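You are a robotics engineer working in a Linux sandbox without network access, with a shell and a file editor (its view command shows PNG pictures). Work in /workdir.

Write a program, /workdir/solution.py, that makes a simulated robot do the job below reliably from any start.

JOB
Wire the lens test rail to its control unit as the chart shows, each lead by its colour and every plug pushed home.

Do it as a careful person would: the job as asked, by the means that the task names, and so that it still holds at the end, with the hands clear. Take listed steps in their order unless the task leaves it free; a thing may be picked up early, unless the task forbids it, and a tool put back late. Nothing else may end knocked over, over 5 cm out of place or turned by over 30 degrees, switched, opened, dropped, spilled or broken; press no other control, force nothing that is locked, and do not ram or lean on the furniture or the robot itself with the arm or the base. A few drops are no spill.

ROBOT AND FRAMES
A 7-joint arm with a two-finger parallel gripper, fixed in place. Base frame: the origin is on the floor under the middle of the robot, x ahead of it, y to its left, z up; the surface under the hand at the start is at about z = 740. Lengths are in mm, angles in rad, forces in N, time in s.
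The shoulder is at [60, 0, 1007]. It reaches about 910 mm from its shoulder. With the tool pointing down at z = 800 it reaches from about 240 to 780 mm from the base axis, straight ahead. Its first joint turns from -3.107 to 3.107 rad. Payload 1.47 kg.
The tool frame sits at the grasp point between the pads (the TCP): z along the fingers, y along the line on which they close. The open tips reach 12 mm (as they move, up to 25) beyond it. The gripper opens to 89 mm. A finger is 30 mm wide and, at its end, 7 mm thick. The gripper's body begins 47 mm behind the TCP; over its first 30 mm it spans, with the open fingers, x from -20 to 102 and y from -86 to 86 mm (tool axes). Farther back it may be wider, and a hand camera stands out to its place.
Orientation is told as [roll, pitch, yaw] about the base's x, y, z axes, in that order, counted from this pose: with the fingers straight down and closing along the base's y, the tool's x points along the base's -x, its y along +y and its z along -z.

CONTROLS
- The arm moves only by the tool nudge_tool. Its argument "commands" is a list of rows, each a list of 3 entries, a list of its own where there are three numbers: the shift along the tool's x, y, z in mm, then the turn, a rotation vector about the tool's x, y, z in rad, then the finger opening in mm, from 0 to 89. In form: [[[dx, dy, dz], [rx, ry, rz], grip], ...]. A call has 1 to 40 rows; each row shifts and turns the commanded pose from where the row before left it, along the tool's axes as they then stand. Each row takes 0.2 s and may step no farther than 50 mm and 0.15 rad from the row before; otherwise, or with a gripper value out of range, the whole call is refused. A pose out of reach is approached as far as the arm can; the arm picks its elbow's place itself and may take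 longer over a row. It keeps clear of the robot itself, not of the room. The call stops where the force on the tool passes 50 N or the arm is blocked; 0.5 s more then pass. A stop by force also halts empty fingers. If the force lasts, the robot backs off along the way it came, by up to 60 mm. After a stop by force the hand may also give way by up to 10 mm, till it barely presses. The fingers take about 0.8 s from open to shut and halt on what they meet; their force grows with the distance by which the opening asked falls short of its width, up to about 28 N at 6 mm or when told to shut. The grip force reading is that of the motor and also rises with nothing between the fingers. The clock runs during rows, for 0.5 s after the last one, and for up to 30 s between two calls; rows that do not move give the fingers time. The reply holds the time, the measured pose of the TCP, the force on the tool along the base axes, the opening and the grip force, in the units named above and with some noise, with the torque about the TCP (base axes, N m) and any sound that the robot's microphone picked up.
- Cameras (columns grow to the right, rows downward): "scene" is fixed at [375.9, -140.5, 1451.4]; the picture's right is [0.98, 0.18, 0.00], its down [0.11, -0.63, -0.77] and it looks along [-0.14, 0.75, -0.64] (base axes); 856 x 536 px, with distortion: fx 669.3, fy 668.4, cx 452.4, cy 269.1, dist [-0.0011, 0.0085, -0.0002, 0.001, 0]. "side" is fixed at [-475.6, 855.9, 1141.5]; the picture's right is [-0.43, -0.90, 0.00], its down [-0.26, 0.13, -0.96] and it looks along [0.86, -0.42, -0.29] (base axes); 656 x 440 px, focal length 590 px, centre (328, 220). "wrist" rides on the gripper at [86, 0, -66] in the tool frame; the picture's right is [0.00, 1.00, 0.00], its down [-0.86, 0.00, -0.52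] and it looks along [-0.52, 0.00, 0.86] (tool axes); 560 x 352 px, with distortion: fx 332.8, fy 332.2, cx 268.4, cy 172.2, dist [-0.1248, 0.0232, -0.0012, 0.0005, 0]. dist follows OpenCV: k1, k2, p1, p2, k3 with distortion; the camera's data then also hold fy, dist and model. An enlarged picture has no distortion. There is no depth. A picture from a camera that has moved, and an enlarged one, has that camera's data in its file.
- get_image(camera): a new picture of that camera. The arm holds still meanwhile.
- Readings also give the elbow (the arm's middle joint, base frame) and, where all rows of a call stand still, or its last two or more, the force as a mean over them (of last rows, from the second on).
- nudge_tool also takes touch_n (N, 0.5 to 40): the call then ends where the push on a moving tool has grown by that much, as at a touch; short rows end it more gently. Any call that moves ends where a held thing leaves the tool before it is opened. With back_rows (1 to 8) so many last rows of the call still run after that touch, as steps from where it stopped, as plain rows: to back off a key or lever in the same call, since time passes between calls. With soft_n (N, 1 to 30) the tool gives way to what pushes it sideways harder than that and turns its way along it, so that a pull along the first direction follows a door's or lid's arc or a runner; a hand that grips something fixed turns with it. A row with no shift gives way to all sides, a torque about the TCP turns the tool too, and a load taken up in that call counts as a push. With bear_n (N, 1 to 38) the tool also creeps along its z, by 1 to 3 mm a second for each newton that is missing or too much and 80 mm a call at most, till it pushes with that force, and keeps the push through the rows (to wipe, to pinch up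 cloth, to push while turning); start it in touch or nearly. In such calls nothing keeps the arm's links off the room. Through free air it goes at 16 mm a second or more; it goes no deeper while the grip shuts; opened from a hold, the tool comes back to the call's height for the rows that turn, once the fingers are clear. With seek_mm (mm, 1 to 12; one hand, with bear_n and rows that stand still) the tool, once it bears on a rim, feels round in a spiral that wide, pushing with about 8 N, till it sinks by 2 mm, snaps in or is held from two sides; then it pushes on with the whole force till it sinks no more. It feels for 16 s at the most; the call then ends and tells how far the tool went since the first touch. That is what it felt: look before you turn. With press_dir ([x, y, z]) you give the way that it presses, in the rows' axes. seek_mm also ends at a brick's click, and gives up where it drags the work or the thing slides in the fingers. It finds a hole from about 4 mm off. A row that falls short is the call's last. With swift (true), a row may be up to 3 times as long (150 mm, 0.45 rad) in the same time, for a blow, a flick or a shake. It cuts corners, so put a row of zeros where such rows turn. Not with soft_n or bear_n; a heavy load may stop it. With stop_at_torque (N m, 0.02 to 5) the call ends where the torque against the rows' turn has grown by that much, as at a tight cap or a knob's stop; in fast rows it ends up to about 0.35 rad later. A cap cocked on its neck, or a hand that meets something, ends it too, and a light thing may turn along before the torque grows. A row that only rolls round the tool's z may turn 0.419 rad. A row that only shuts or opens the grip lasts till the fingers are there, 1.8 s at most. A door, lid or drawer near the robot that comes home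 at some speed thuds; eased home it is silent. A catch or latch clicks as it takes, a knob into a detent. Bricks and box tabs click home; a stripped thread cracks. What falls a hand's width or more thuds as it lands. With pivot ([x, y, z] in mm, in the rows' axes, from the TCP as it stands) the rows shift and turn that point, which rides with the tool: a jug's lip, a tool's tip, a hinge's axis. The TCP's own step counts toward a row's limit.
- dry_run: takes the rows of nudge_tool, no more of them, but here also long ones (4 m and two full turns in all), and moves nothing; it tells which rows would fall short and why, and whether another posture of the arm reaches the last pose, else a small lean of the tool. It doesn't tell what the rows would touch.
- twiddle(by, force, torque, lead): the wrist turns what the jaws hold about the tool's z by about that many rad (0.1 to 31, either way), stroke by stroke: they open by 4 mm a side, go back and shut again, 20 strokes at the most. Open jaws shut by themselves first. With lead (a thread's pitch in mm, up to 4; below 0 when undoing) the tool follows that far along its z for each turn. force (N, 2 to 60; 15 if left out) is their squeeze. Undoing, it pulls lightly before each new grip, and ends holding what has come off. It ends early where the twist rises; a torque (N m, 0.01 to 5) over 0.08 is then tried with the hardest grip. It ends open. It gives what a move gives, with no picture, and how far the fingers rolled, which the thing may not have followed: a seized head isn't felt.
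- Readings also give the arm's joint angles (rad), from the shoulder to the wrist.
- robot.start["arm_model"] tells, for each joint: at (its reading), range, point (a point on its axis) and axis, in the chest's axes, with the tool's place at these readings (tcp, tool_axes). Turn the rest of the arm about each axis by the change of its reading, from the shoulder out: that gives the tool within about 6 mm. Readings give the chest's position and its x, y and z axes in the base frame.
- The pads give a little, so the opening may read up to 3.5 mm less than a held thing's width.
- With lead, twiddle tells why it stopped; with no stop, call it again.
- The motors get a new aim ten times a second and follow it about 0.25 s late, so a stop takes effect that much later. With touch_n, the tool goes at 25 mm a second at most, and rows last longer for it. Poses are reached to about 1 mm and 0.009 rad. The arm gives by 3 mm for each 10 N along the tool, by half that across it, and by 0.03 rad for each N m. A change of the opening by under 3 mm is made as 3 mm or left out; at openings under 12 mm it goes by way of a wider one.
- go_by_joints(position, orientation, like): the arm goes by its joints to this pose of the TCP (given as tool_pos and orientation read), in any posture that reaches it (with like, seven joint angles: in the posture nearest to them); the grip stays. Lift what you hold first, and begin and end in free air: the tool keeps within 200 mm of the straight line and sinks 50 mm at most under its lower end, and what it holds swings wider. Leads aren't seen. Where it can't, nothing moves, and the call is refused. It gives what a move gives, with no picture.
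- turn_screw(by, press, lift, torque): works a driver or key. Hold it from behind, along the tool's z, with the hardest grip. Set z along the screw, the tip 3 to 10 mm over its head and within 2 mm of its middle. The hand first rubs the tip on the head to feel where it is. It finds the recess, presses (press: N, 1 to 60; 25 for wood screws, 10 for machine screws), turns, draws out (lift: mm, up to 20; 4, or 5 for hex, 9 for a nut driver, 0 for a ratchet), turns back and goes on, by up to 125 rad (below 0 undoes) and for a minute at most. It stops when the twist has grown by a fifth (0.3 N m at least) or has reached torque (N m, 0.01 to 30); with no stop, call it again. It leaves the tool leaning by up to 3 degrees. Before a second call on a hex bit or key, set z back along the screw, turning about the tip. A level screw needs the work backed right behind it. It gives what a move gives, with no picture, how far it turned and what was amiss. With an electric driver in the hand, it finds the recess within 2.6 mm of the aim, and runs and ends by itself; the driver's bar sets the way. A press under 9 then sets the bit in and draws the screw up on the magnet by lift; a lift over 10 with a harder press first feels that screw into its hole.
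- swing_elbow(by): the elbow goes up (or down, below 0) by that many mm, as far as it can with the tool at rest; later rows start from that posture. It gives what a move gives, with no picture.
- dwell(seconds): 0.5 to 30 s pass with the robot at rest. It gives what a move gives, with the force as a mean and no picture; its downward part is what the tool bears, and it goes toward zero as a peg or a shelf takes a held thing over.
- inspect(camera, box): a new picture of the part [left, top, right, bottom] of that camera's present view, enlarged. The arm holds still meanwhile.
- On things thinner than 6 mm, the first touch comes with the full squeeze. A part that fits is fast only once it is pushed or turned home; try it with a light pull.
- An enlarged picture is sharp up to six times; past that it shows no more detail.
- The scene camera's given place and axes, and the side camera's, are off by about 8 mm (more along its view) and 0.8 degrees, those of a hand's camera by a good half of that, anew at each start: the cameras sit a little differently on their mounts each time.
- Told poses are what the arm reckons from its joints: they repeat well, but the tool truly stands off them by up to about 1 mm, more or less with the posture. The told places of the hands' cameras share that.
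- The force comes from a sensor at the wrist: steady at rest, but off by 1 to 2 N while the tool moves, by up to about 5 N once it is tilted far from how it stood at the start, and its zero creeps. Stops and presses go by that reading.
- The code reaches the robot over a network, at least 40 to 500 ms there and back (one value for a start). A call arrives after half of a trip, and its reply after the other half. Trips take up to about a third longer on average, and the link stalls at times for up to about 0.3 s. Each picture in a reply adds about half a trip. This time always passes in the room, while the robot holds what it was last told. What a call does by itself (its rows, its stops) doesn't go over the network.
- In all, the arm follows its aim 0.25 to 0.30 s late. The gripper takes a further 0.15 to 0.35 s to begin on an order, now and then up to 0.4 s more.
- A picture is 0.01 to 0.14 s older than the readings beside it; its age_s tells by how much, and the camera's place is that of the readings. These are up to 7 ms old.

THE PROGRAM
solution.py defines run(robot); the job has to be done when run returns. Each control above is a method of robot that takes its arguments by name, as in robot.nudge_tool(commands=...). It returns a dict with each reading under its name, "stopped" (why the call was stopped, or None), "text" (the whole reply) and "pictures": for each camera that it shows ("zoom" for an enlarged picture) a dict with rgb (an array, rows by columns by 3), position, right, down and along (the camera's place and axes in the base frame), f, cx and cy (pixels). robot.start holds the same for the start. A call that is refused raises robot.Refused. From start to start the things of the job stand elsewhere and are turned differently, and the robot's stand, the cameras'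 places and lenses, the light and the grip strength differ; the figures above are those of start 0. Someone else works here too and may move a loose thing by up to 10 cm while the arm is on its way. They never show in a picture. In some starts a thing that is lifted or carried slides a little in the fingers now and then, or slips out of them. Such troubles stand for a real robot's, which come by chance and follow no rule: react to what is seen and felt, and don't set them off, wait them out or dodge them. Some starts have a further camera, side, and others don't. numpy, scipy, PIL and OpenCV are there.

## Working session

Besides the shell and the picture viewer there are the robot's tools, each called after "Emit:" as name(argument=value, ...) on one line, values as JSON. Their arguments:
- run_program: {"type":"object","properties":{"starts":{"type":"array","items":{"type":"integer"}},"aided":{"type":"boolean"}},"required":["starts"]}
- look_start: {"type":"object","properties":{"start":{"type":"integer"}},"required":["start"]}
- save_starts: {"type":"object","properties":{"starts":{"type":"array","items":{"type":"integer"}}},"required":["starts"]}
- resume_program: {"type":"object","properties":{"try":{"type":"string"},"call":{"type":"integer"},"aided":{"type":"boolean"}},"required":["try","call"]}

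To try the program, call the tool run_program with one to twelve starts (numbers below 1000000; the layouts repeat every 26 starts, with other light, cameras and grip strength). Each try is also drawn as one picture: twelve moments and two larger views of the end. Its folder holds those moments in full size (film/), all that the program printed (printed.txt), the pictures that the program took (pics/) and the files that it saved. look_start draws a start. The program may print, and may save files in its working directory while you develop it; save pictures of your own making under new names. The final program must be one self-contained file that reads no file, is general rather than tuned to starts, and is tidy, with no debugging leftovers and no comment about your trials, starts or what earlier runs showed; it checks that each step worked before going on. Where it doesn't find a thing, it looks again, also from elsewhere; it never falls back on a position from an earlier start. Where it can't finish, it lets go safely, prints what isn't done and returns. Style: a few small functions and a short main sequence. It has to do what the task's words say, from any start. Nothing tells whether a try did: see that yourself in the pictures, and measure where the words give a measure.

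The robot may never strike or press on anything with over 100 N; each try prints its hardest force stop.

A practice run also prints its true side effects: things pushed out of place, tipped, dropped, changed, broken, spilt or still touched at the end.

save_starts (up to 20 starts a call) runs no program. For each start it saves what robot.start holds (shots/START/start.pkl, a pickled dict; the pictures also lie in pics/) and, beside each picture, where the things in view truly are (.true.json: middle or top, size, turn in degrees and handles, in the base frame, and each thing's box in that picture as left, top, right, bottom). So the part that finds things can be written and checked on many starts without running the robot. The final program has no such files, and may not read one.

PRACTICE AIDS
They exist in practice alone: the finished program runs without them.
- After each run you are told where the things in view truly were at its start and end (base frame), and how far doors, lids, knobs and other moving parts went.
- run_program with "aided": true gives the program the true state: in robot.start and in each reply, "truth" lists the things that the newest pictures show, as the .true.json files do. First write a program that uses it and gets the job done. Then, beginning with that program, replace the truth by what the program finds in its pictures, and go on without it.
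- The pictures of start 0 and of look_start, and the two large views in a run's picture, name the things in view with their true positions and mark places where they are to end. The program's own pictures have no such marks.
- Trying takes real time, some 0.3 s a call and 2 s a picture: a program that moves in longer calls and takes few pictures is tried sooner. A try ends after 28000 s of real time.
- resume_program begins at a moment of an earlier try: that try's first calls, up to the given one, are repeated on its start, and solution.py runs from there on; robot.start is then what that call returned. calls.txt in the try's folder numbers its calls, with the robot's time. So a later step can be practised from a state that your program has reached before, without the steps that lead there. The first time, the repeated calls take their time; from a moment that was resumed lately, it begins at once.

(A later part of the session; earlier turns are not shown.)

View /workdir/view/sc0.jpg

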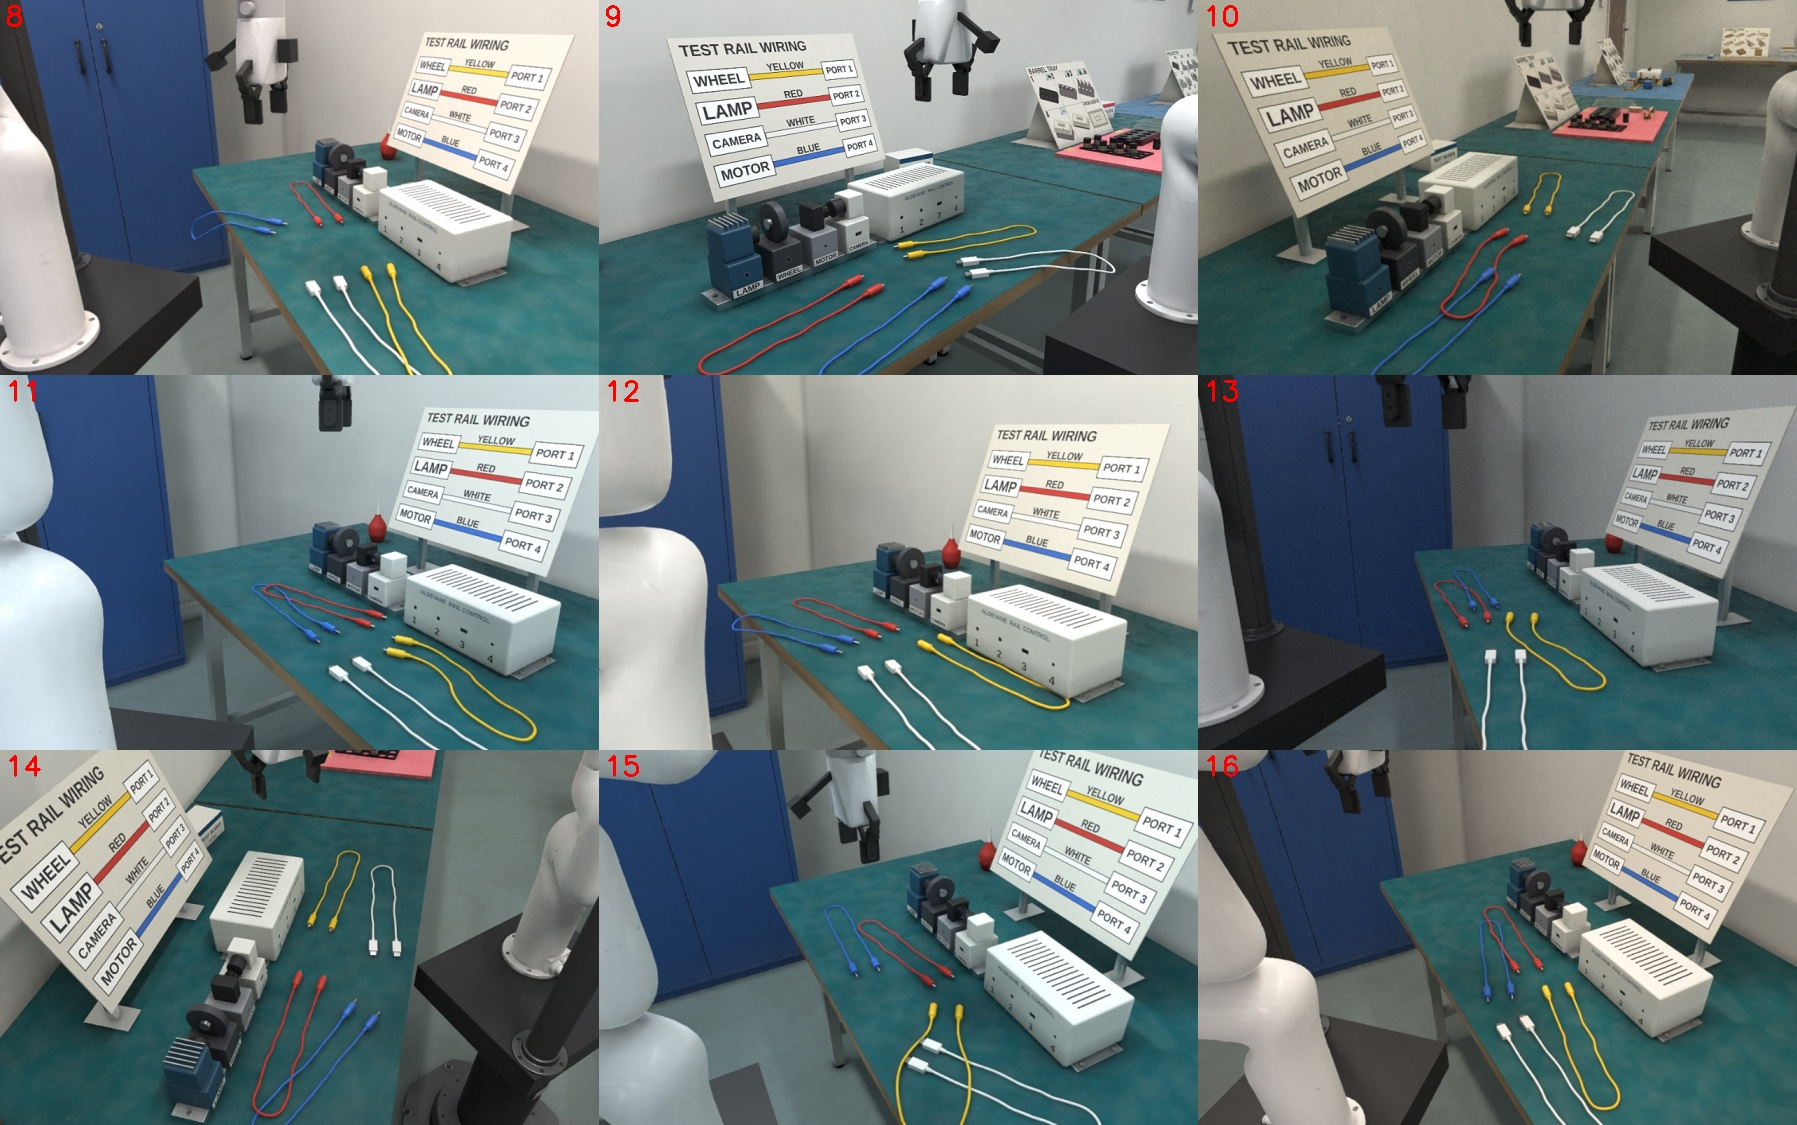

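View /workdir/view/sc1.jpg

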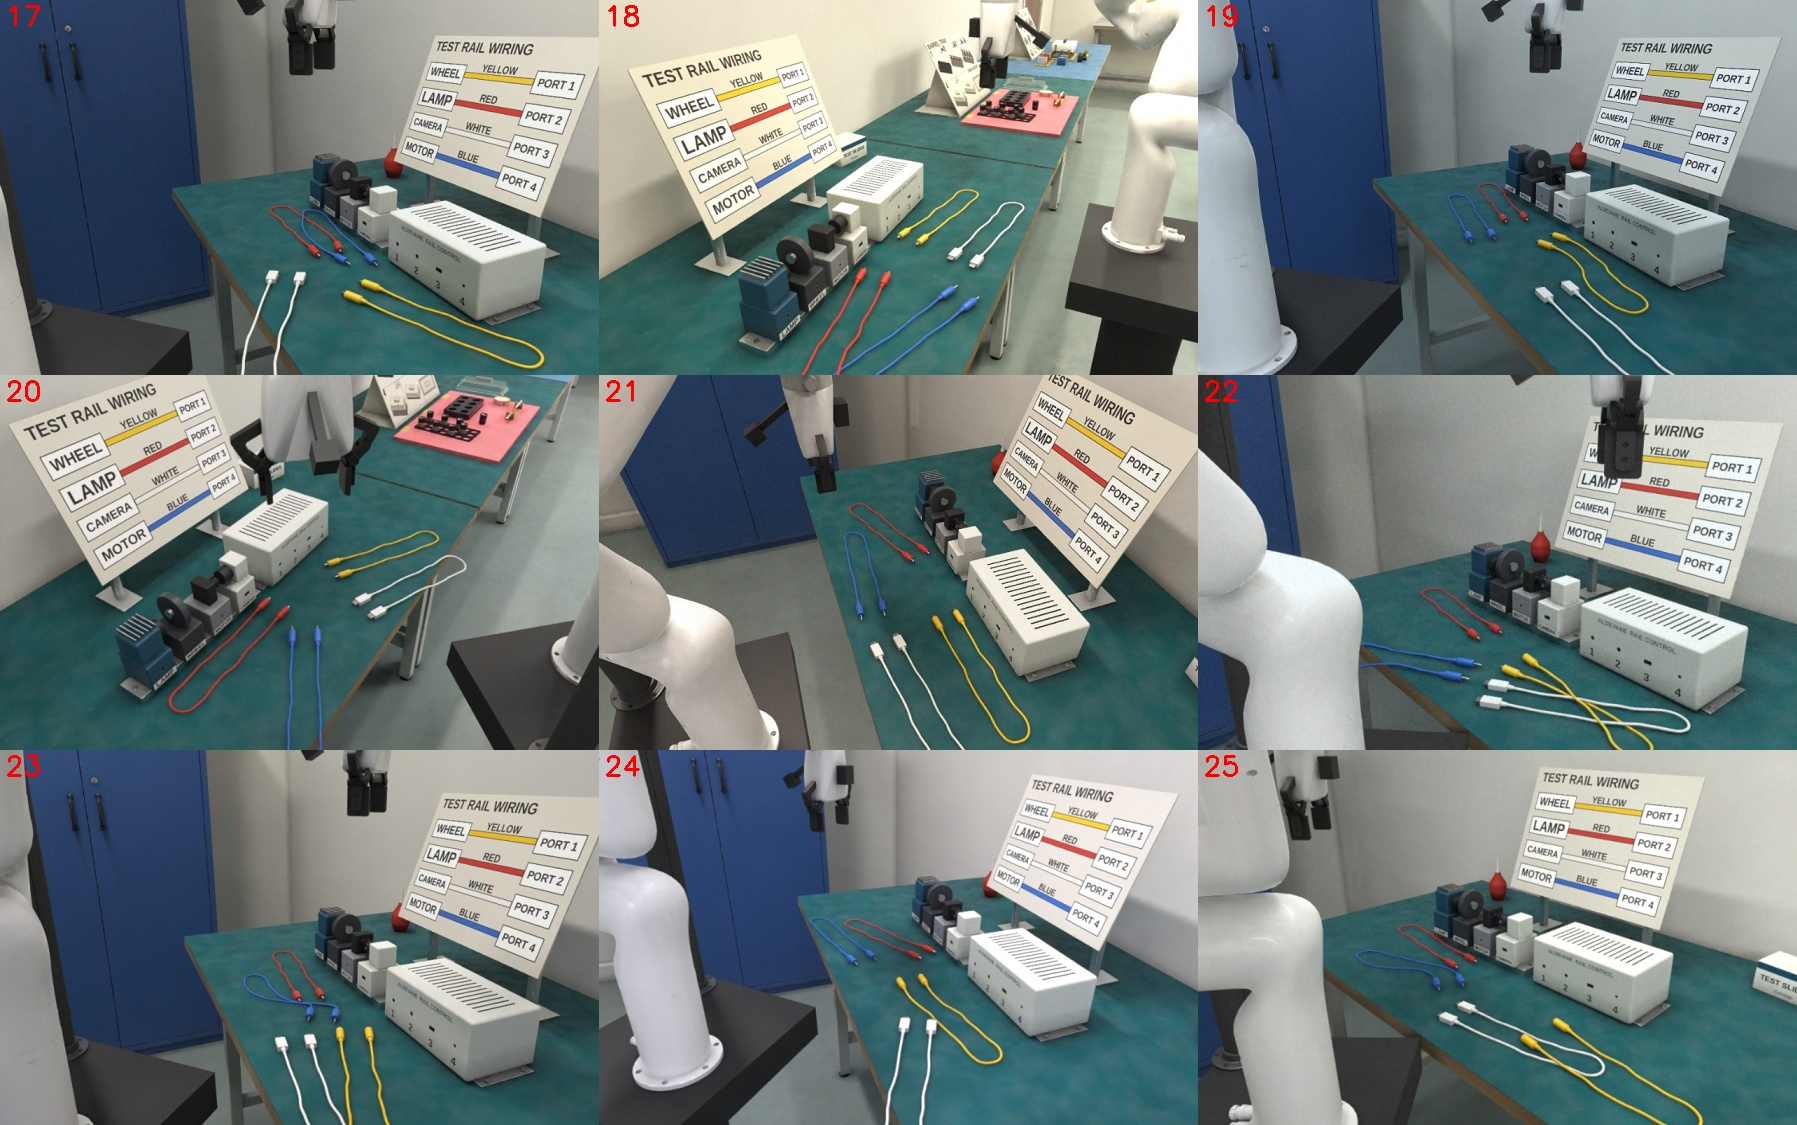

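```bash
cd /workdir; cat > lib0.py <<'E'
import numpy as np, cv2, time, pickle
from scipy.spatial.transform import Rotation as Rot
R0=np.diag([-1.,1.,-1.])
def rot(o): return Rot.from_euler('xyz',o).as_matrix()@R0
def rpy(R): return Rot.from_matrix(R@R0).as_euler('xyz')
def facing(yaw,lean=0.0):
    return rot([0,-lean,yaw])
def KD(p):
    return np.array([[p['f'],0,p['cx']],[0,p.get('fy',p['f']),p['cy']],[0,0,1.]]),np.array(p.get('dist',np.zeros(5)),float)
def axes(p): return np.array([p['right'],p['down'],p['along']],float)
def rays(p,uv):
    K,D=KD(p); n=cv2.undistortPoints(np.array(uv,float).reshape(-1,1,2),K,D).reshape(-1,2)
    return np.c_[n,np.ones(len(n))]@axes(p)
def onz(p,uv,z):
    r=rays(p,uv); return p['position']+r*((z-p['position'][2])/r[:,2:])
def proj(p,X):
    K,D=KD(p); c=(np.array(X,float).reshape(-1,3)-p['position'])@axes(p).T
    return cv2.projectPoints(c,np.zeros(3),np.zeros(3),K,D)[0].reshape(-1,2)
class Arm:
    def __init__(s,robot):
        s.r=robot; s.last=robot.start; s.grip=89.; s.n=0
    @property
    def p(s): return np.array(s.last['tool_pos'],float)
    @property
    def R(s): return rot(s.last['orientation'])
    def rows(s,p,R,step=40,turn=0.12,grip=None):
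        p0,Ra=s.p,s.R
        w=Rot.from_matrix(Ra.T@R).as_rotvec()
        n=int(max(1,np.ceil(np.linalg.norm(p-p0)/step),np.ceil(np.linalg.norm(w)/turn)))
        out=[]
        for i in range(n):
            Ri=Ra@Rot.from_rotvec(w*i/n).as_matrix()
            out.append([(Ri.T@(p-p0)/n).tolist(),(w/n).tolist(),float(s.grip)])
        return out
    def go(s,p,R=None,step=40,turn=0.12,**k):
        R=s.R if R is None else R
        rows=s.rows(np.array(p,float),R,step,turn)
        for i in range(0,len(rows),40):
            s.last=s.r.nudge_tool(commands=rows[i:i+40],**k)
            if s.last['stopped']: break
        l=s.last
        print('go',np.round(p,1),'->',l['tool_pos'],l['orientation'],l['joint angles'],l['contact_force'],l['width'],l['stopped'],list(l['pictures']),l['clock'])
        return l
    def fingers(s,w,n=1):
        s.grip=w; s.last=s.r.nudge_tool(commands=[[[0,0,0],[0,0,0],w]]*n); print('fingers',w,s.last['width'],s.last['gripper_force'],s.last['tool_pos'],s.last['contact_force']); return s.last
    def save(s,r,name):
        for c,p in r['pictures'].items():
            q=dict(p); q['tool_pos']=r.get('tool_pos'); q['orientation']=r.get('orientation'); q['joints']=r.get('joint angles'); q['width']=r.get('width')
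            pickle.dump(q,open(f'{name}_{c}.pkl','wb'))
            cv2.imwrite(f'{name}_{c}.png',p['rgb'][:,:,::-1])
    def pic(s,name,cam='wrist'):
        r=s.r.get_image(camera=cam); s.save(r,name); return r['pictures'][cam]
    def zoom(s,name,box,cam='wrist'):
        r=s.r.inspect(camera=cam,box=[int(b) for b in box]); s.save(r,name); return r['pictures']['zoom']
E
python3 - <<'E'
from lib0 import *
st=pickle.load(open('shots/0/start.pkl','rb'))
p=st['pictures']['scene']
print(onz(p,[(523,343),(641,445),(403,228),(500,312)],742))
print(proj(p,[(348,441,746),(160,476,746)]))
E
cat > e1.py <<'E'
def run(robot):
    a=Arm(robot)
    print(robot.start['text'])
    print([x for x in dir(robot) if not x.startswith('_')])
    psi=np.radians(40); n=np.array([np.cos(psi),np.sin(psi),0]); t=np.array([-n[1],n[0],0])
    C=np.array([385,550,740.])
    t0=time.time()
    l=a.go(C-n*200+t*60+[0,0,260],facing(psi)); print(l['text'],time.time()-t0)
    t0=time.time(); a.pic('ov'); print('pic',time.time()-t0)
    t0=time.time(); z=a.zoom('ovz',[140,88,420,264]); print('zoom',time.time()-t0,{k:(v if k!='rgb' else v.shape) for k,v in z.items()})
    z=a.zoom('ovz2',[200,100,300,200]); print({k:(v if k!='rgb' else v.shape) for k,v in z.items()})
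    z=a.zoom('ovz3',[200,100,260,130]); print({k:(v if k!='rgb' else v.shape) for k,v in z.items()})
    z=a.zoom('ovz4',[0,0,560,352]); print({k:(v if k!='rgb' else v.shape) for k,v in z.items()})
    for i,u in enumerate([170,60,-60,-160]):
        a.go(C-n*90+t*u+[0,0,110],facing(psi,0.35)); a.pic(f'face{i}'); a.zoom(f'facez{i}',[140,60,420,260])
    a.go(C-n*150+[0,0,200],facing(psi))
    for i,(x,y) in enumerate([(365,455),(232,410),(178,493),(266,572)]):
        a.go(np.array([x,y,830.])-n*30,facing(psi)); p=a.pic(f'plug{i}')
        u,v=proj(p,[x,y,746])[0]
        a.zoom(f'plugz{i}',[u-110,v-75,u+110,v+75])
    a.zoom('scenez',[370,370,570,450],'scene')
    a.zoom('sidez',[290,260,430,350],'side')
E
cat lib0.py e1.py > solution.py
```

```text
[[356.83620925 545.37689408 742.        ]
 [519.70250773 395.59675875 742.        ]
 [119.01303029 789.02669547 742.        ]
 [315.77174796 604.44670262 742.        ]]
[[509.01157577 395.85170146]
 [379.60946664 358.15371765]]
```

```bash
cd /workdir; sed -i 's/np.radians(40)/np.radians(47)/; s/\[385,550,740.\]/[350,555,740.]/; s/n\*90+t\*u+\[0,0,110\]/n*80+t*u+[0,0,80]/' e1.py; cat lib0.py e1.py > solution.py
```

```text
(no output)
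```

Emit:
run_program(starts=[0], aided=true)

```text
start 0: the program ran to its end; ended at 38 s after 33 calls; force stops 0; side effects: none; picture: runs/004_start0/film.png
truly, at the start (base frame, mm): yellow lead middle [460.0, 331.0, 742.0]; yellow plug middle [348.0, 441.0, 746.0], turned 37.0 degrees; yellow plug middle [386.0, 470.0, 746.0], turned 37.0 degrees; red lead middle [131.0, 649.0, 743.0]; red plug middle [255.0, 551.0, 746.0], turned -125.0 degrees; red plug middle [277.0, 593.0, 746.0], turned -116.0 degrees; white lead middle [346.0, 304.0, 742.0]; white plug middle [216.0, 393.0, 745.0], turned 47.0 degrees; white plug middle [249.0, 428.0, 745.0], turned 47.0 degrees; blue lead middle [74.0, 612.0, 743.0]; blue plug middle [160.0, 476.0, 746.0], turned -138.0 degrees; blue plug middle [196.0, 510.0, 746.0], turned -138.0 degrees
truly, at the end (base frame, mm): yellow lead middle [460.0, 331.0, 742.0]; yellow plug middle [348.0, 441.0, 746.0], turned 37.0 degrees; yellow plug middle [386.0, 470.0, 746.0], turned 37.0 degrees; red lead middle [131.0, 649.0, 743.0]; red plug middle [255.0, 551.0, 746.0], turned -125.0 degrees; red plug middle [277.0, 593.0, 746.0], turned -116.0 degrees; white lead middle [346.0, 304.0, 742.0]; white plug middle [216.0, 393.0, 745.0], turned 47.0 degrees; white plug middle [249.0, 428.0, 745.0], turned 47.0 degrees; blue lead middle [74.0, 612.0, 743.0]; blue plug middle [160.0, 476.0, 746.0], turned -138.0 degrees; blue plug middle [196.0, 510.0, 746.0], turned -138.0 degrees
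 1.3050124645233154
zoom 1.4019358158111572 {'position': array([ 110.9,  387.4, 1065.6]), 'right': array([-7.278e-01,  6.858e-01, -2.000e-04]), 'down': array([0.5872, 0.6233, 0.5166]), 'along': array([ 0.3544,  0.3758, -0.8563]), 'f': 637.7, 'cx': 256.0, 'cy': 166.8, 'age_s': 0.023, 'rgb': (350, 560, 3)}
{'position': array([ 110.9,  387.4, 1065.5]), 'right': array([-7.277e-01,  6.859e-01, -3.000e-04]), 'down': array([0.5872, 0.6234, 0.5164]), 'along': array([ 0.3543,  0.3757, -0.8564]), 'f': 1151.7, 'cx': 344.6, 'cy': 252.7, 'age_s': 0.029, 'rgb': (350, 560, 3)}
{'position': array([ 110.9,  387.4, 1065.6]), 'right': array([-7.277e-01,  6.859e-01, -2.000e-04]), 'down': array([0.5872, 0.6233, 0.5165]), 'along': array([ 0.3544,  0.3757, -0.8563]), 'f': 3064.4, 'cx': 637.0, 'cy': 706.1, 'age_s': 0.034, 'rgb': (350, 560, 3)}
{'position': array([ 110.9,  387.4, 1065.6]), 'right': array([-7.277e-01,  6.859e-01, -3.000e-04]), 'down': array([0.5872, 0.6233, 0.5165]), 'along': array([ 0.3544,  0.3757, -0.8564]), 'f': 288.4, 'cx': 267.2, 'cy': 170.0, 'age_s': 0.04, 'rgb': (350, 560, 3)}
go [171.1 612.4 820. ] -> [171.6, 612.1, 821.1] [-0.002, -0.351, 0.822] [1.525, 0.525, -0.108, 1.871, -0.321, 0.482, -2.26] [0.1, 0.2, 0.8] 88.7 None [] 7.9
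go [251.6 537.4 820. ] -> [250.4, 537.9, 819.1] [0.0, -0.352, 0.82] [1.344, 0.38, -0.103, 2.122, -0.333, 0.337, -2.409] [-0.4, 0.4, 0.4] 88.7 None [] 11.5
go [339.3 455.6 820. ] -> [339.7, 454.8, 819.5] [0.0, -0.352, 0.819] [1.094, 0.279, -0.079, 2.297, -0.22, 0.227, -2.731] [0.2, 0.2, 0.3] 88.7 None [] 14.8
go [412.5 387.4 820. ] -> [413.2, 387.6, 820.2] [0.0, -0.346, 0.82] [0.681, 0.255, 0.138, 2.337, -0.148, 0.208, -3.014] [0.3, -0.2, 0.3] 88.7 None [] 18.0
go [247.7 445.3 940. ] -> [247.7, 445.5, 940.0] [0.004, -0.002, 0.826] [0.848, 0.075, 0.33, 2.037, -0.024, 1.031, -2.777] [0.2, -0.2, 0.0] 88.7 None [] 22.4
go [344.5 433.1 830. ] -> [343.6, 432.3, 831.1] [-0.004, 0.002, 0.818] [0.752, 0.346, 0.253, 2.025, -0.124, 0.787, -2.882] [-0.1, -0.4, 0.0] 88.7 None [] 24.9
go [211.5 388.1 830. ] -> [212.5, 388.3, 829.1] [-0.004, 0.002, 0.818] [0.82, 0.059, 0.377, 2.417, -0.038, 0.674, -2.735] [0.1, 0.2, 0.2] 88.7 None [] 28.8
go [157.5 471.1 830. ] -> [158.1, 471.2, 830.4] [0.002, -0.002, 0.817] [1.005, 0.248, 0.368, 2.178, -0.131, 0.733, -2.498] [0.3, 0.5, -0.2] 88.7 None [] 31.7
go [245.5 550.1 830. ] -> [244.7, 549.8, 829.9] [0.002, 0.0, 0.824] [0.974, 0.539, 0.318, 1.744, -0.206, 0.89, -2.587] [-0.2, -0.4, 0.1] 88.7 None [] 35.3
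```

```bash
cd /workdir; ls runs/004_start0 runs/004_start0/pics; head -30 runs/004_start0/printed.txt; cat > m.py <<'E'
import sys,cv2,numpy as np
def mont(files,out,cols=3,sc=1.0):
    ims=[cv2.imread(f) if isinstance(f,str) else f for f in files]
    ims=[cv2.resize(i,None,fx=sc,fy=sc,interpolation=cv2.INTER_AREA if sc<1 else cv2.INTER_CUBIC) for i in ims]
    H=max(i.shape[0] for i in ims);W=max(i.shape[1] for i in ims)
    M=np.zeros((H*((len(ims)+cols-1)//cols),W*cols,3),np.uint8)
    for j,im in enumerate(ims): M[j//cols*H:j//cols*H+im.shape[0],j%cols*W:j%cols*W+im.shape[1]]=im
    cv2.imwrite(out,M,[cv2.IMWRITE_JPEG_QUALITY,92] if out.endswith('jpg') else [])
if __name__=='__main__': mont(sys.argv[3:],'/workdir/view/m.jpg',int(sys.argv[1]),float(sys.argv[2]))
E
cd runs/004_start0; d=$(dirname $(find . -name ov_wrist.png)); cd $d; python3 /workdir/m.py 3 1 ov_wrist.png face0_wrist.png face2_wrist.png facez[0-3]_zoom.png scenez_zoom.png sidez_zoom.png plugz[0-2]_zoom.png
```

```text
runs/004_start0:
calls.txt
face0_wrist.pkl
face0_wrist.png
face1_wrist.pkl
face1_wrist.png
face2_wrist.pkl
face2_wrist.png
face3_wrist.pkl
face3_wrist.png
facez0_zoom.pkl
facez0_zoom.png
facez1_zoom.pkl
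facez1_zoom.png
facez2_zoom.pkl
facez2_zoom.png
facez3_zoom.pkl
facez3_zoom.png
film
film.png
ov_wrist.pkl
ov_wrist.png
ovz2_zoom.pkl
ovz2_zoom.png
ovz3_zoom.pkl
ovz3_zoom.png
ovz4_zoom.pkl
ovz4_zoom.png
ovz_zoom.pkl
ovz_zoom.png
pics
plug0_wrist.pkl
plug0_wrist.png
plug1_wrist.pkl
plug1_wrist.png
plug2_wrist.pkl
plug2_wrist.png
plug3_wrist.pkl
plug3_wrist.png
plugz0_zoom.pkl
plugz0_zoom.png
plugz1_zoom.pkl
plugz1_zoom.png
plugz2_zoom.pkl
plugz2_zoom.png
plugz3_zoom.pkl
plugz3_zoom.png
printed.txt
scenez_zoom.pkl
scenez_zoom.png
sidez_zoom.pkl
sidez_zoom.png
solution.py

runs/004_start0/pics:
000_scene.json
000_scene.png
000_side.json
000_side.png
000_wrist.json
000_wrist.png
002_wrist.json
002_wrist.png
003_zoom.json
003_zoom.png
004_zoom.json
004_zoom.png
005_zoom.json
005_zoom.png
006_zoom.json
006_zoom.png
009_wrist.json
009_wrist.png
010_zoom.json
010_zoom.png
013_wrist.json
013_wrist.png
014_zoom.json
014_zoom.png
016_wrist.json
016_wrist.png
017_zoom.json
017_zoom.png
020_wrist.json
020_wrist.png
021_zoom.json
021_zoom.png
025_wrist.json
025_wrist.png
026_zoom.json
026_zoom.png
028_wrist.json
028_wrist.png
029_zoom.json
029_zoom.png
032_wrist.json
032_wrist.png
033_zoom.json
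033_zoom.png
035_wrist.json
035_wrist.png
036_zoom.json
036_zoom.png
037_zoom.json
037_zoom.png
039_zoom.json
039_zoom.png
clock: 0.0
tool_pos: [114.4, 470.3, 1025.6]
orientation: [0.002, 0.0, 0.004]
contact_force: [0.0, 0.0, 0.0]
ft_torque: [0.0, 0.0, 0.0]
width: 88.7
gripper_force: 0.0
joint angles: [1.45, -0.017, 0.005, 1.894, 0.0, 1.265, -1.689]
elbow: [64.7, 46.9, 1301.1]
chest position: [0.0, 0.0, 1007.1]
chest axes: [[1.0, 0.0004, 0.0], [-0.0004, 1.0, 0.0], [0.0, 0.0, 1.0]]
['Refused', 'start']
go [ 169.7  449.6 1000. ] -> [170.1, 450.0, 999.4] [0.0, 0.002, 0.818] [1.375, -0.04, -0.044, 1.993, 0.0, 1.19, -2.628] [-0.4, -0.2, 0.0] 88.7 None [] 2.2
clock: 2.2
tool_pos: [170.1, 450.0, 999.4]
orientation: [0.0, 0.002, 0.818]
contact_force: [-0.4, -0.2, 0.0]
ft_torque: [0.03, -0.06, -0.01]
width: 88.7
gripper_force: 0.0
joint angles: [1.375, -0.04, -0.044, 1.993, 0.0, 1.19, -2.628]
elbow: [70.0, 39.1, 1302.0]
joints allow a turn about the tool's z of: [5.585, -0.349]
chest position: [0.0, 0.0, 1007.1]
chest axes: [[1.0, 0.0, 0.0], [0.0, 1.0, 0.0], [0.0, 0.0, 1.0]] 1.751584529876709
pic 1.3050124645233154
zoom 1.4019358158111572 {'position': array([ 110.9,  387.4, 1065.6]), 'right': array([-7.278e-01,  6.858e-01, -2.000e-04]), 'down': array([0.5872, 0.6233, 0.5166]), 'along': array([ 0.3544,  0.3758, -0.8563]), 'f': 637.7, 'cx': 256.0, 'cy': 166.8, 'age_s': 0.023, 'rgb': (350, 560, 3)}
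{'position': array([ 110.9,  387.4, 1065.5]), 'right': array([-7.277e-01,  6.859e-01, -3.000e-04]), 'down': array([0.5872, 0.6234, 0.5164]), 'along': array([ 0.3543,  0.3757, -0.8564]), 'f': 1151.7, 'cx': 344.6, 'cy': 252.7, 'age_s': 0.029, 'rgb': (350, 560, 3)}
{'position': array([ 110.9,  387.4, 1065.6]), 'right': array([-7.277e-01,  6.859e-01, -2.000e-04]), 'down': array([0.5872, 0.6233, 0.5165]), 'along': array([ 0.3544,  0.3757, -0.8563]), 'f': 3064.4, 'cx': 637.0, 'cy': 706.1, 'age_s': 0.034, 'rgb': (350, 560, 3)}
{'position': array([ 110.9,  387.4, 1065.6]), 'right': array([-7.277e-01,  6.859e-01, -3.000e-04]), 'down': array([0.5872, 0.6233, 0.5165]), 'along': array([ 0.3544,  0.3757, -0.8564]), 'f': 288.4, 'cx': 267.2, 'cy': 170.0, 'age_s': 0.04, 'rgb': (350, 560, 3)}
```

View /workdir/view/m.jpg

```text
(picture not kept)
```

```bash
cd /workdir; cat > e2.py <<'E'
def run(robot):
    a=Arm(robot)
    psi=np.radians(47); n=np.array([np.cos(psi),np.sin(psi),0]); t=np.array([-n[1],n[0],0])
    C=np.array([350,555,740.])
    a.go(C-n*150+t*60+[0,0,200],facing(psi))
    for i,u in enumerate([210,150,100,45,-25,-72,-120,-168]):
        a.go(C-n*45+t*u+[0,0,95],facing(psi,0.25)); p=a.pic(f'face{i}')
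        uu,v=proj(p,C+t*u+[0,0,42])[0]
        a.zoom(f'facez{i}',[uu-64,v-40,uu+64,v+40])
    a.go(C-n*150+[0,0,200],facing(psi))
    for i,u in enumerate([200,100,0,-100]):
        a.go(C-n*100+t*u+[0,0,120],facing(psi,0.45)); p=a.pic(f'far{i}')
    a.go(C-n*150+[0,0,200],facing(psi))
    # look at the white plug from the front
    y=np.radians(-43); d=np.array([np.cos(y),np.sin(y),0])
    P=np.array([249,428,745.])
    a.go(P-d*70+[0,0,70],facing(y,0.4)); p=a.pic('usb')
    uu,v=proj(p,P-d*15)[0]; a.zoom('usbz',[uu-48,v-30,uu+48,v+30])
    p=robot.start['pictures']['side']; uu,v=proj(p,P)[0]
    a.go(P+[0,0,150],facing(y))
    a.zoom('usbside',[uu-30,v-20,uu+60,v+40],'side')
    # grasp red
    y=np.radians(-35); d=np.array([np.cos(y),np.sin(y),0]); P=np.array([255,551,746.])
    a.go(P+[0,0,100],facing(y)); a.fingers(13); a.pic('shut13'); a.zoom('shutside',[0,0,656,440],'side')
    a.fingers(30); a.pic('shut30')
    a.go(P-d*0+[0,0,40],facing(y)); a.pic('pre')
    l=a.go(P-d*0+[0,0,5],facing(y),step=5,touch_n=3); print(l['text'])
    a.go(a.p+[0,0,6],facing(y)); a.pic('down')
    a.fingers(0); a.pic('held0')
    a.go(a.p+[0,0,60],facing(y)); p=a.pic('held1'); a.zoom('held1z',[170,230,370,352])
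    p=robot.start['pictures']['side']; uu,v=proj(p,a.p)[0]; a.zoom('held1side',[uu-60,v-40,uu+60,v+40],'side')
    p=robot.start['pictures']['scene']; uu,v=proj(p,a.p)[0]; a.zoom('held1scene',[uu-80,v-50,uu+80,v+50],'scene')
    print(a.last['truth'] if 'truth' in a.last else None)
E
cat lib0.py e2.py > solution.py
```

```text
(no output)
```

Emit:
run_program(starts=[0], aided=true)

```text
start 0: the program ran to its end; ended at 71 s after 58 calls; force stops 0; side effects: tr red lead a is still touched; picture: runs/005_start0/film.png
truly, at the start (base frame, mm): yellow lead middle [460.0, 331.0, 742.0]; yellow plug middle [348.0, 441.0, 746.0], turned 37.0 degrees; yellow plug middle [386.0, 470.0, 746.0], turned 37.0 degrees; red lead middle [131.0, 649.0, 743.0]; red plug middle [255.0, 551.0, 746.0], turned -125.0 degrees; red plug middle [277.0, 593.0, 746.0], turned -116.0 degrees; white lead middle [346.0, 304.0, 742.0]; white plug middle [216.0, 393.0, 745.0], turned 47.0 degrees; white plug middle [249.0, 428.0, 745.0], turned 47.0 degrees; blue lead middle [74.0, 612.0, 743.0]; blue plug middle [160.0, 476.0, 746.0], turned -138.0 degrees; blue plug middle [196.0, 510.0, 746.0], turned -138.0 degrees
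truly, at the end (base frame, mm): yellow lead middle [460.0, 331.0, 742.0]; yellow plug middle [348.0, 441.0, 746.0], turned 37.0 degrees; yellow plug middle [386.0, 470.0, 746.0], turned 37.0 degrees; red lead middle [134.0, 647.0, 755.0]; red plug middle [255.0, 550.0, 806.0], turned -125.0 degrees; red plug middle [276.0, 592.0, 746.0], turned -116.0 degrees; white lead middle [346.0, 304.0, 742.0]; white plug middle [216.0, 393.0, 745.0], turned 47.0 degrees; white plug middle [249.0, 428.0, 745.0], turned 47.0 degrees; blue lead middle [74.0, 612.0, 744.0]; blue plug middle [160.0, 476.0, 746.0], turned -138.0 degrees; blue plug middle [196.0, 510.0, 746.0], turned -138.0 degrees
low a turn about the tool's z of: [4.712, -2.269]
chest position: [0.0, 0.0, 1007.1]
chest axes: [[1.0, 0.0, 0.0], [0.0, 1.0, 0.0], [0.0, 0.0, 1.0]]
stopped in row 7: the force on the tool changed by as much as was asked; the commanded pose now lies on the row's line, as far along as the tool got
go [255.4 550.7 771.6] -> [255.2, 550.6, 771.8] [0.0, -0.003, -0.612] [1.021, 0.648, 0.241, 1.744, -0.211, 0.777, -1.162] [0.3, -0.3, 0.2] 30.4 None [] 63.3
fingers 0 12.5 28.0 [255.0, 550.8, 771.8] [0.1, 0.1, 0.9]
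go [255.  550.8 831.8] -> [254.6, 550.0, 831.2] [-0.002, 0.0, -0.616] [0.997, 0.546, 0.274, 1.721, -0.18, 0.902, -1.18] [-0.2, -0.1, -0.4] 12.5 None [] 67.7
[{'name': 'yellow lead', 'centre': [460.0, 331.0, 742.0], 'corners': [[400.0, 452.0, 746.0], [361.0, 423.0, 746.0], [516.0, 229.0, 742.0], [543.0, 248.0, 742.0]], 'top_z': 746.0}, {'name': 'yellow plug', 'centre': [348.0, 441.0, 746.0], 'size': [13.0, 13.0, 50.0], 'yaw': 37.0, 'tilt': 90, 'foot_top_z': [740.0, 753.0]}, {'name': 'yellow plug', 'centre': [386.0, 470.0, 746.0], 'size': [13.0, 13.0, 50.0], 'yaw': 37.0, 'tilt': 90, 'foot_top_z': [740.0, 753.0]}, {'name': 'red lead', 'centre': [134.0, 647.0, 755.0], 'corners': [[256.0, 602.0, 746.0], [42.0, 715.0, 748.0], [27.0, 686.0, 744.0], [236.0, 563.0, 806.0]], 'top_z': 806.0}, {'name': 'red plug', 'centre': [255.0, 550.0, 806.0], 'size': [13.0, 13.0, 50.0], 'yaw': -125.0, 'tilt': 90, 'foot_top_z': [798.0, 813.0]}, {'name': 'red plug', 'centre': [276.0, 592.0, 746.0], 'size': [13.0, 13.0, 50.0], 'yaw': -116.0, 'tilt': 90, 'foot_top_z': [739.0, 754.0]}, {'name': 'white lead', 'centre': [346.0, 304.0, 742.0], 'corners': [[443.0, 238.0, 742.0], [265.0, 412.0, 745.0], [232.0, 377.0, 745.0], [424.0, 210.0, 742.0]], 'top_z': 745.0}, {'name': 'white plug', 'centre': [216.0, 393.0, 745.0], 'size': [17.0, 10.0, 49.0], 'yaw': 47.0, 'tilt': 90, 'foot_top_z': [740.0, 750.0]}, {'name': 'white plug', 'centre': [249.0, 428.0, 745.0], 'size': [17.0, 10.0, 49.0], 'yaw': 47.0, 'tilt': 90, 'foot_top_z': [740.0, 750.0]}, {'name': 'blue lead', 'centre': [74.0, 612.0, 744.0], 'corners': [[7.0, 710.0, 742.0], [-16.0, 693.0, 742.0], [144.0, 495.0, 746.0], [179.0, 528.0, 746.0]], 'top_z': 748.0}, {'name': 'blue plug', 'centre': [160.0, 476.0, 746.0], 'size': [13.0, 13.0, 54.0], 'yaw': -138.0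, 'tilt': 90, 'foot_top_z': [740.0, 753.0]}, {'name': 'blue plug', 'centre': [196.0, 510.0, 746.0], 'size': [13.0, 13.0, 54.0], 'yaw': -138.0, 'tilt': 90, 'foot_top_z': [740.0, 753.0]}]
```

```bash
cd /workdir/runs/005_start0; grep -v "^\[{" printed.txt | cut -c1-200 | tail -32 | head -22; python3 /workdir/m.py 4 0.7 facez[0-7]_zoom.png usbz_zoom.png far1_wrist.png shut13_wrist.png pre_wrist.png down_wrist.png held0_wrist.png held1_wrist.png held1z_zoom.png; cp /workdir/view/m.jpg /workdir/view/m1.jpg;  python3 /workdir/m.py 2 0.8 usbside_zoom.png shutside_zoom.png held1side_zoom.png held1scene_zoom.png
```

```text
go [372. 473. 835.] -> [372.1, 472.6, 835.4] [0.003, -0.246, 0.818] [1.07, 0.353, -0.075, 2.073, -0.031, 0.475, -2.934] [-0.4, 0.0, 0.4] 88.7 None [] 19.7
go [407.1 440.2 835. ] -> [405.9, 441.0, 834.3] [-0.003, -0.253, 0.82] [0.979, 0.335, -0.07, 2.108, -0.009, 0.449, -3.039] [0.0, 0.0, 0.2] 88.7 None [] 22.5
go [442.2 407.5 835. ] -> [442.9, 407.3, 835.2] [-0.002, -0.246, 0.818] [0.641, 0.335, 0.176, 2.107, -0.126, 0.463, -3.054] [0.3, 0.0, -0.1] 88.7 None [] 25.4
go [247.7 445.3 940. ] -> [248.7, 444.1, 940.0] [0.002, -0.003, 0.818] [0.81, 0.072, 0.367, 2.042, -0.03, 1.03, -2.77] [0.4, 0.2, 0.2] 88.7 None [] 29.6
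go [135.5 618.3 860. ] -> [135.3, 617.5, 860.6] [0.002, -0.449, 0.821] [1.274, 0.452, 0.25, 1.883, -0.738, 0.576, -1.901] [0.2, -0.2, 0.3] 88.7 None [] 32.5
go [208.7 550.1 860. ] -> [207.9, 550.1, 860.1] [0.004, -0.449, 0.824] [1.098, 0.288, 0.236, 2.14, -0.728, 0.41, -2.025] [-1.3, 0.4, -0.1] 88.7 None [] 34.8
go [281.8 481.9 860. ] -> [282.4, 481.8, 860.1] [0.0, -0.451, 0.82] [0.904, 0.171, 0.218, 2.325, -0.653, 0.269, -2.251] [0.5, 0.3, 0.2] 88.7 None [] 37.1
go [354.9 413.7 860. ] -> [353.8, 413.8, 860.3] [0.0, -0.45, 0.822] [0.675, 0.099, 0.244, 2.45, -0.408, 0.159, -2.663] [0.0, 0.1, 0.0] 88.7 None [] 39.4
go [247.7 445.3 940. ] -> [247.9, 446.3, 940.2] [-0.007, -0.002, 0.815] [0.757, 0.082, 0.429, 2.032, -0.049, 1.038, -2.747] [0.0, 0.5, 0.0] 88.7 None [] 41.9
go [197.8 475.7 815. ] -> [197.0, 475.1, 814.6] [0.0, -0.396, -0.747] [1.201, 0.459, 0.25, 1.894, -0.489, 1.096, -0.667] [-0.2, 0.0, 0.2] 88.7 None [] 46.5
go [249. 428. 895.] -> [248.7, 428.3, 895.1] [0.002, -0.005, -0.751] [0.883, 0.082, 0.279, 2.164, -0.037, 0.899, -1.206] [0.1, 0.2, 0.2] 88.7 None [] 49.7
go [255. 551. 846.] -> [255.4, 551.0, 845.3] [-0.004, 0.003, -0.613] [1.009, 0.527, 0.262, 1.703, -0.157, 0.935, -1.199] [0.0, -0.1, -0.2] 88.7 None [] 52.3
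fingers 13 13.3 0.1 [255.6, 550.6, 845.7] [0.0, -0.2, -0.1]
fingers 30 30.4 0.1 [255.6, 550.6, 845.7] [0.1, -0.4, -0.4]
go [255. 551. 786.] -> [254.3, 552.0, 786.5] [0.0, -0.002, -0.612] [1.023, 0.625, 0.244, 1.733, -0.199, 0.81, -1.169] [-0.4, 0.1, 0.3] 30.4 None [] 59.1
go [255. 551. 751.] -> [255.4, 550.7, 765.6] [0.0, -0.003, -0.612] [1.023, 0.661, 0.237, 1.74, -0.213, 0.766, -1.162] [0.1, -0.7, 0.6] 29.9 stopped in row 7: the force on the tool changed by as much a
clock: 62.1
tool_pos: [255.4, 550.7, 765.6]
orientation: [0.0, -0.003, -0.612]
contact_force: [0.1, -0.7, 0.6]
ft_torque: [0.03, 0.03, 0.01]
width: 29.9
```

View /workdir/view/m1.jpg

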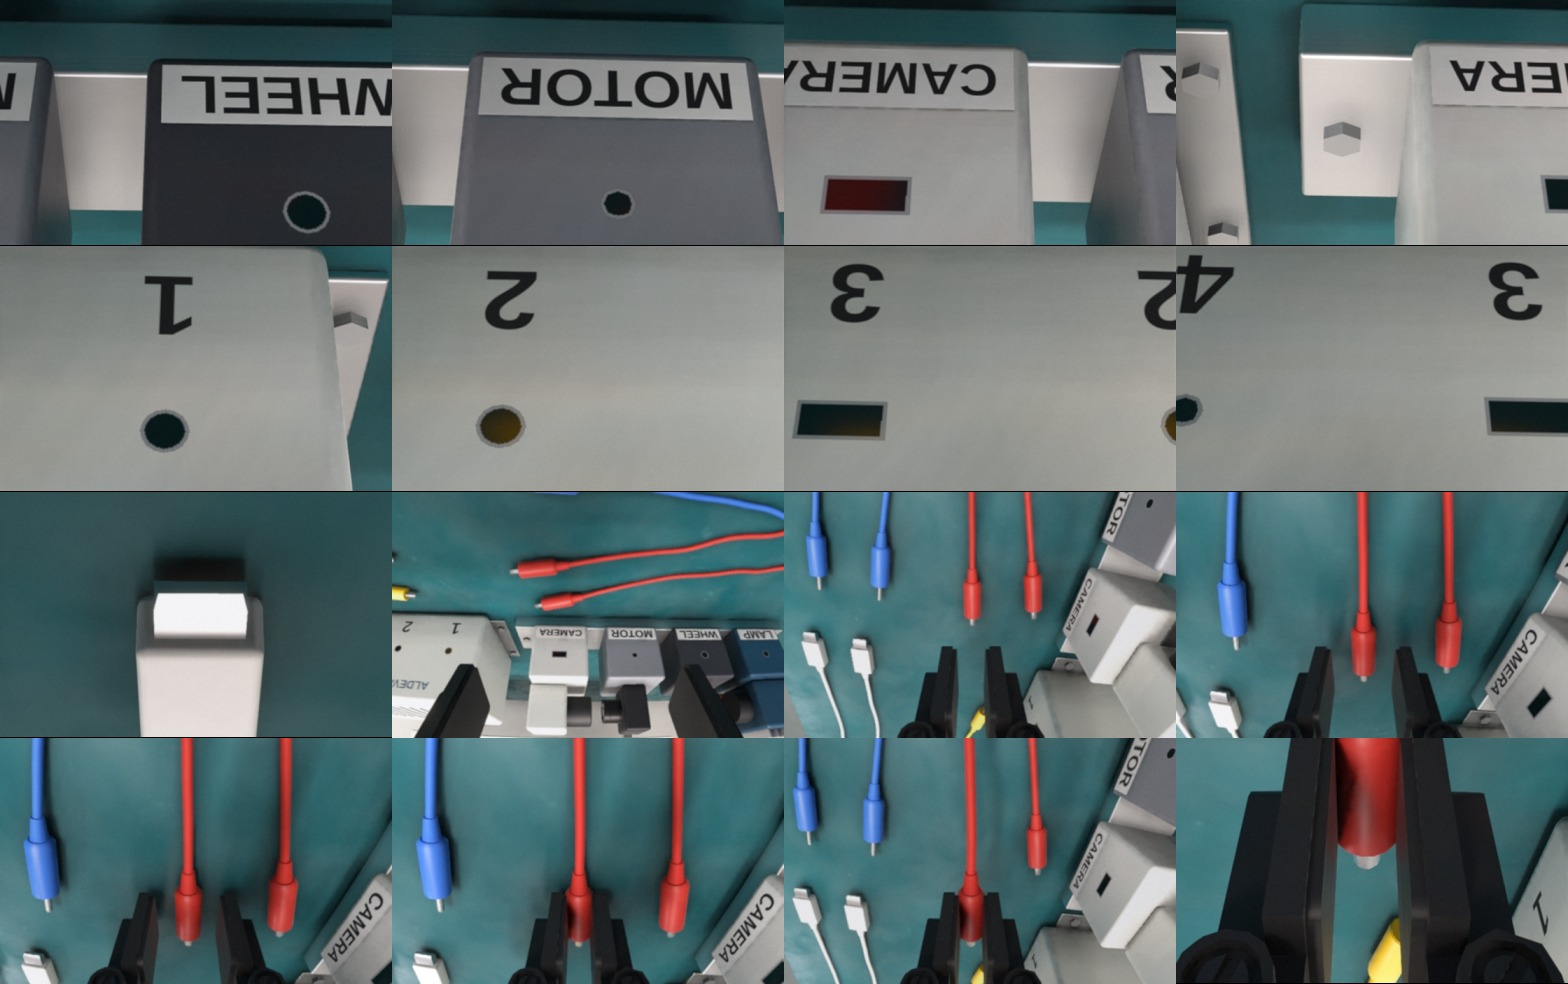

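View /workdir/view/m.jpg

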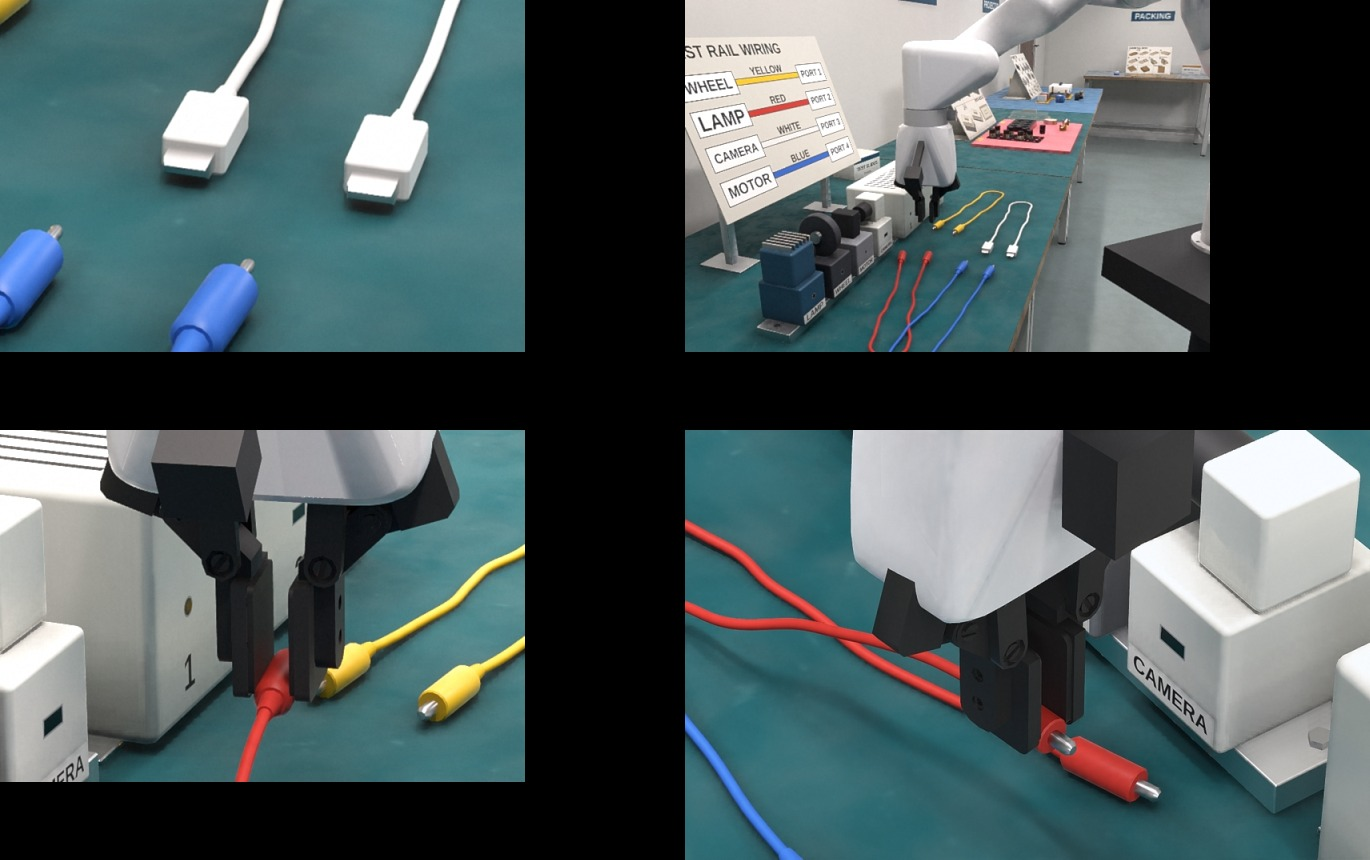

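```bash
cd /workdir; cat > tri0.py <<'E'
from lib0 import *
import glob
psi=np.radians(47.5); n=np.array([np.cos(psi),np.sin(psi),0]); t=np.array([-n[1],n[0],0]); C=np.array([357,545,740.])
def patch(p,O,u,v,w,h,res):
    U,V=np.meshgrid(np.arange(w[0],w[1],res),np.arange(h[0],h[1],res))
    X=O+U[...,None]*u+V[...,None]*v
    q=proj(p,X.reshape(-1,3)).reshape(*U.shape,2).astype(np.float32)
    return cv2.remap(p['rgb'],q[...,0],q[...,1],cv2.INTER_LINEAR)
if __name__=='__main__':
  rows=[]
  for f in ['004_start0/ov_wrist','004_start0/face0_wrist','004_start0/face2_wrist','005_start0/far0_wrist','005_start0/far1_wrist','005_start0/far3_wrist','005_start0/face0_wrist']:
    p=pickle.load(open(f'runs/{f}.pkl','rb'))
    im=patch(p,C+[0,0,120],-t,np.array([0,0,-1.]),(-380,260),(0,130),0.5)[:,:,::-1].copy()
    for x in range(0,1280,100): cv2.line(im,(x,0),(x,8),(0,0,255))
    rows.append(im[60:])
  cv2.imwrite('view/m.jpg',np.vstack(rows))
E
python3 tri0.py
```

```text
(no output)
```

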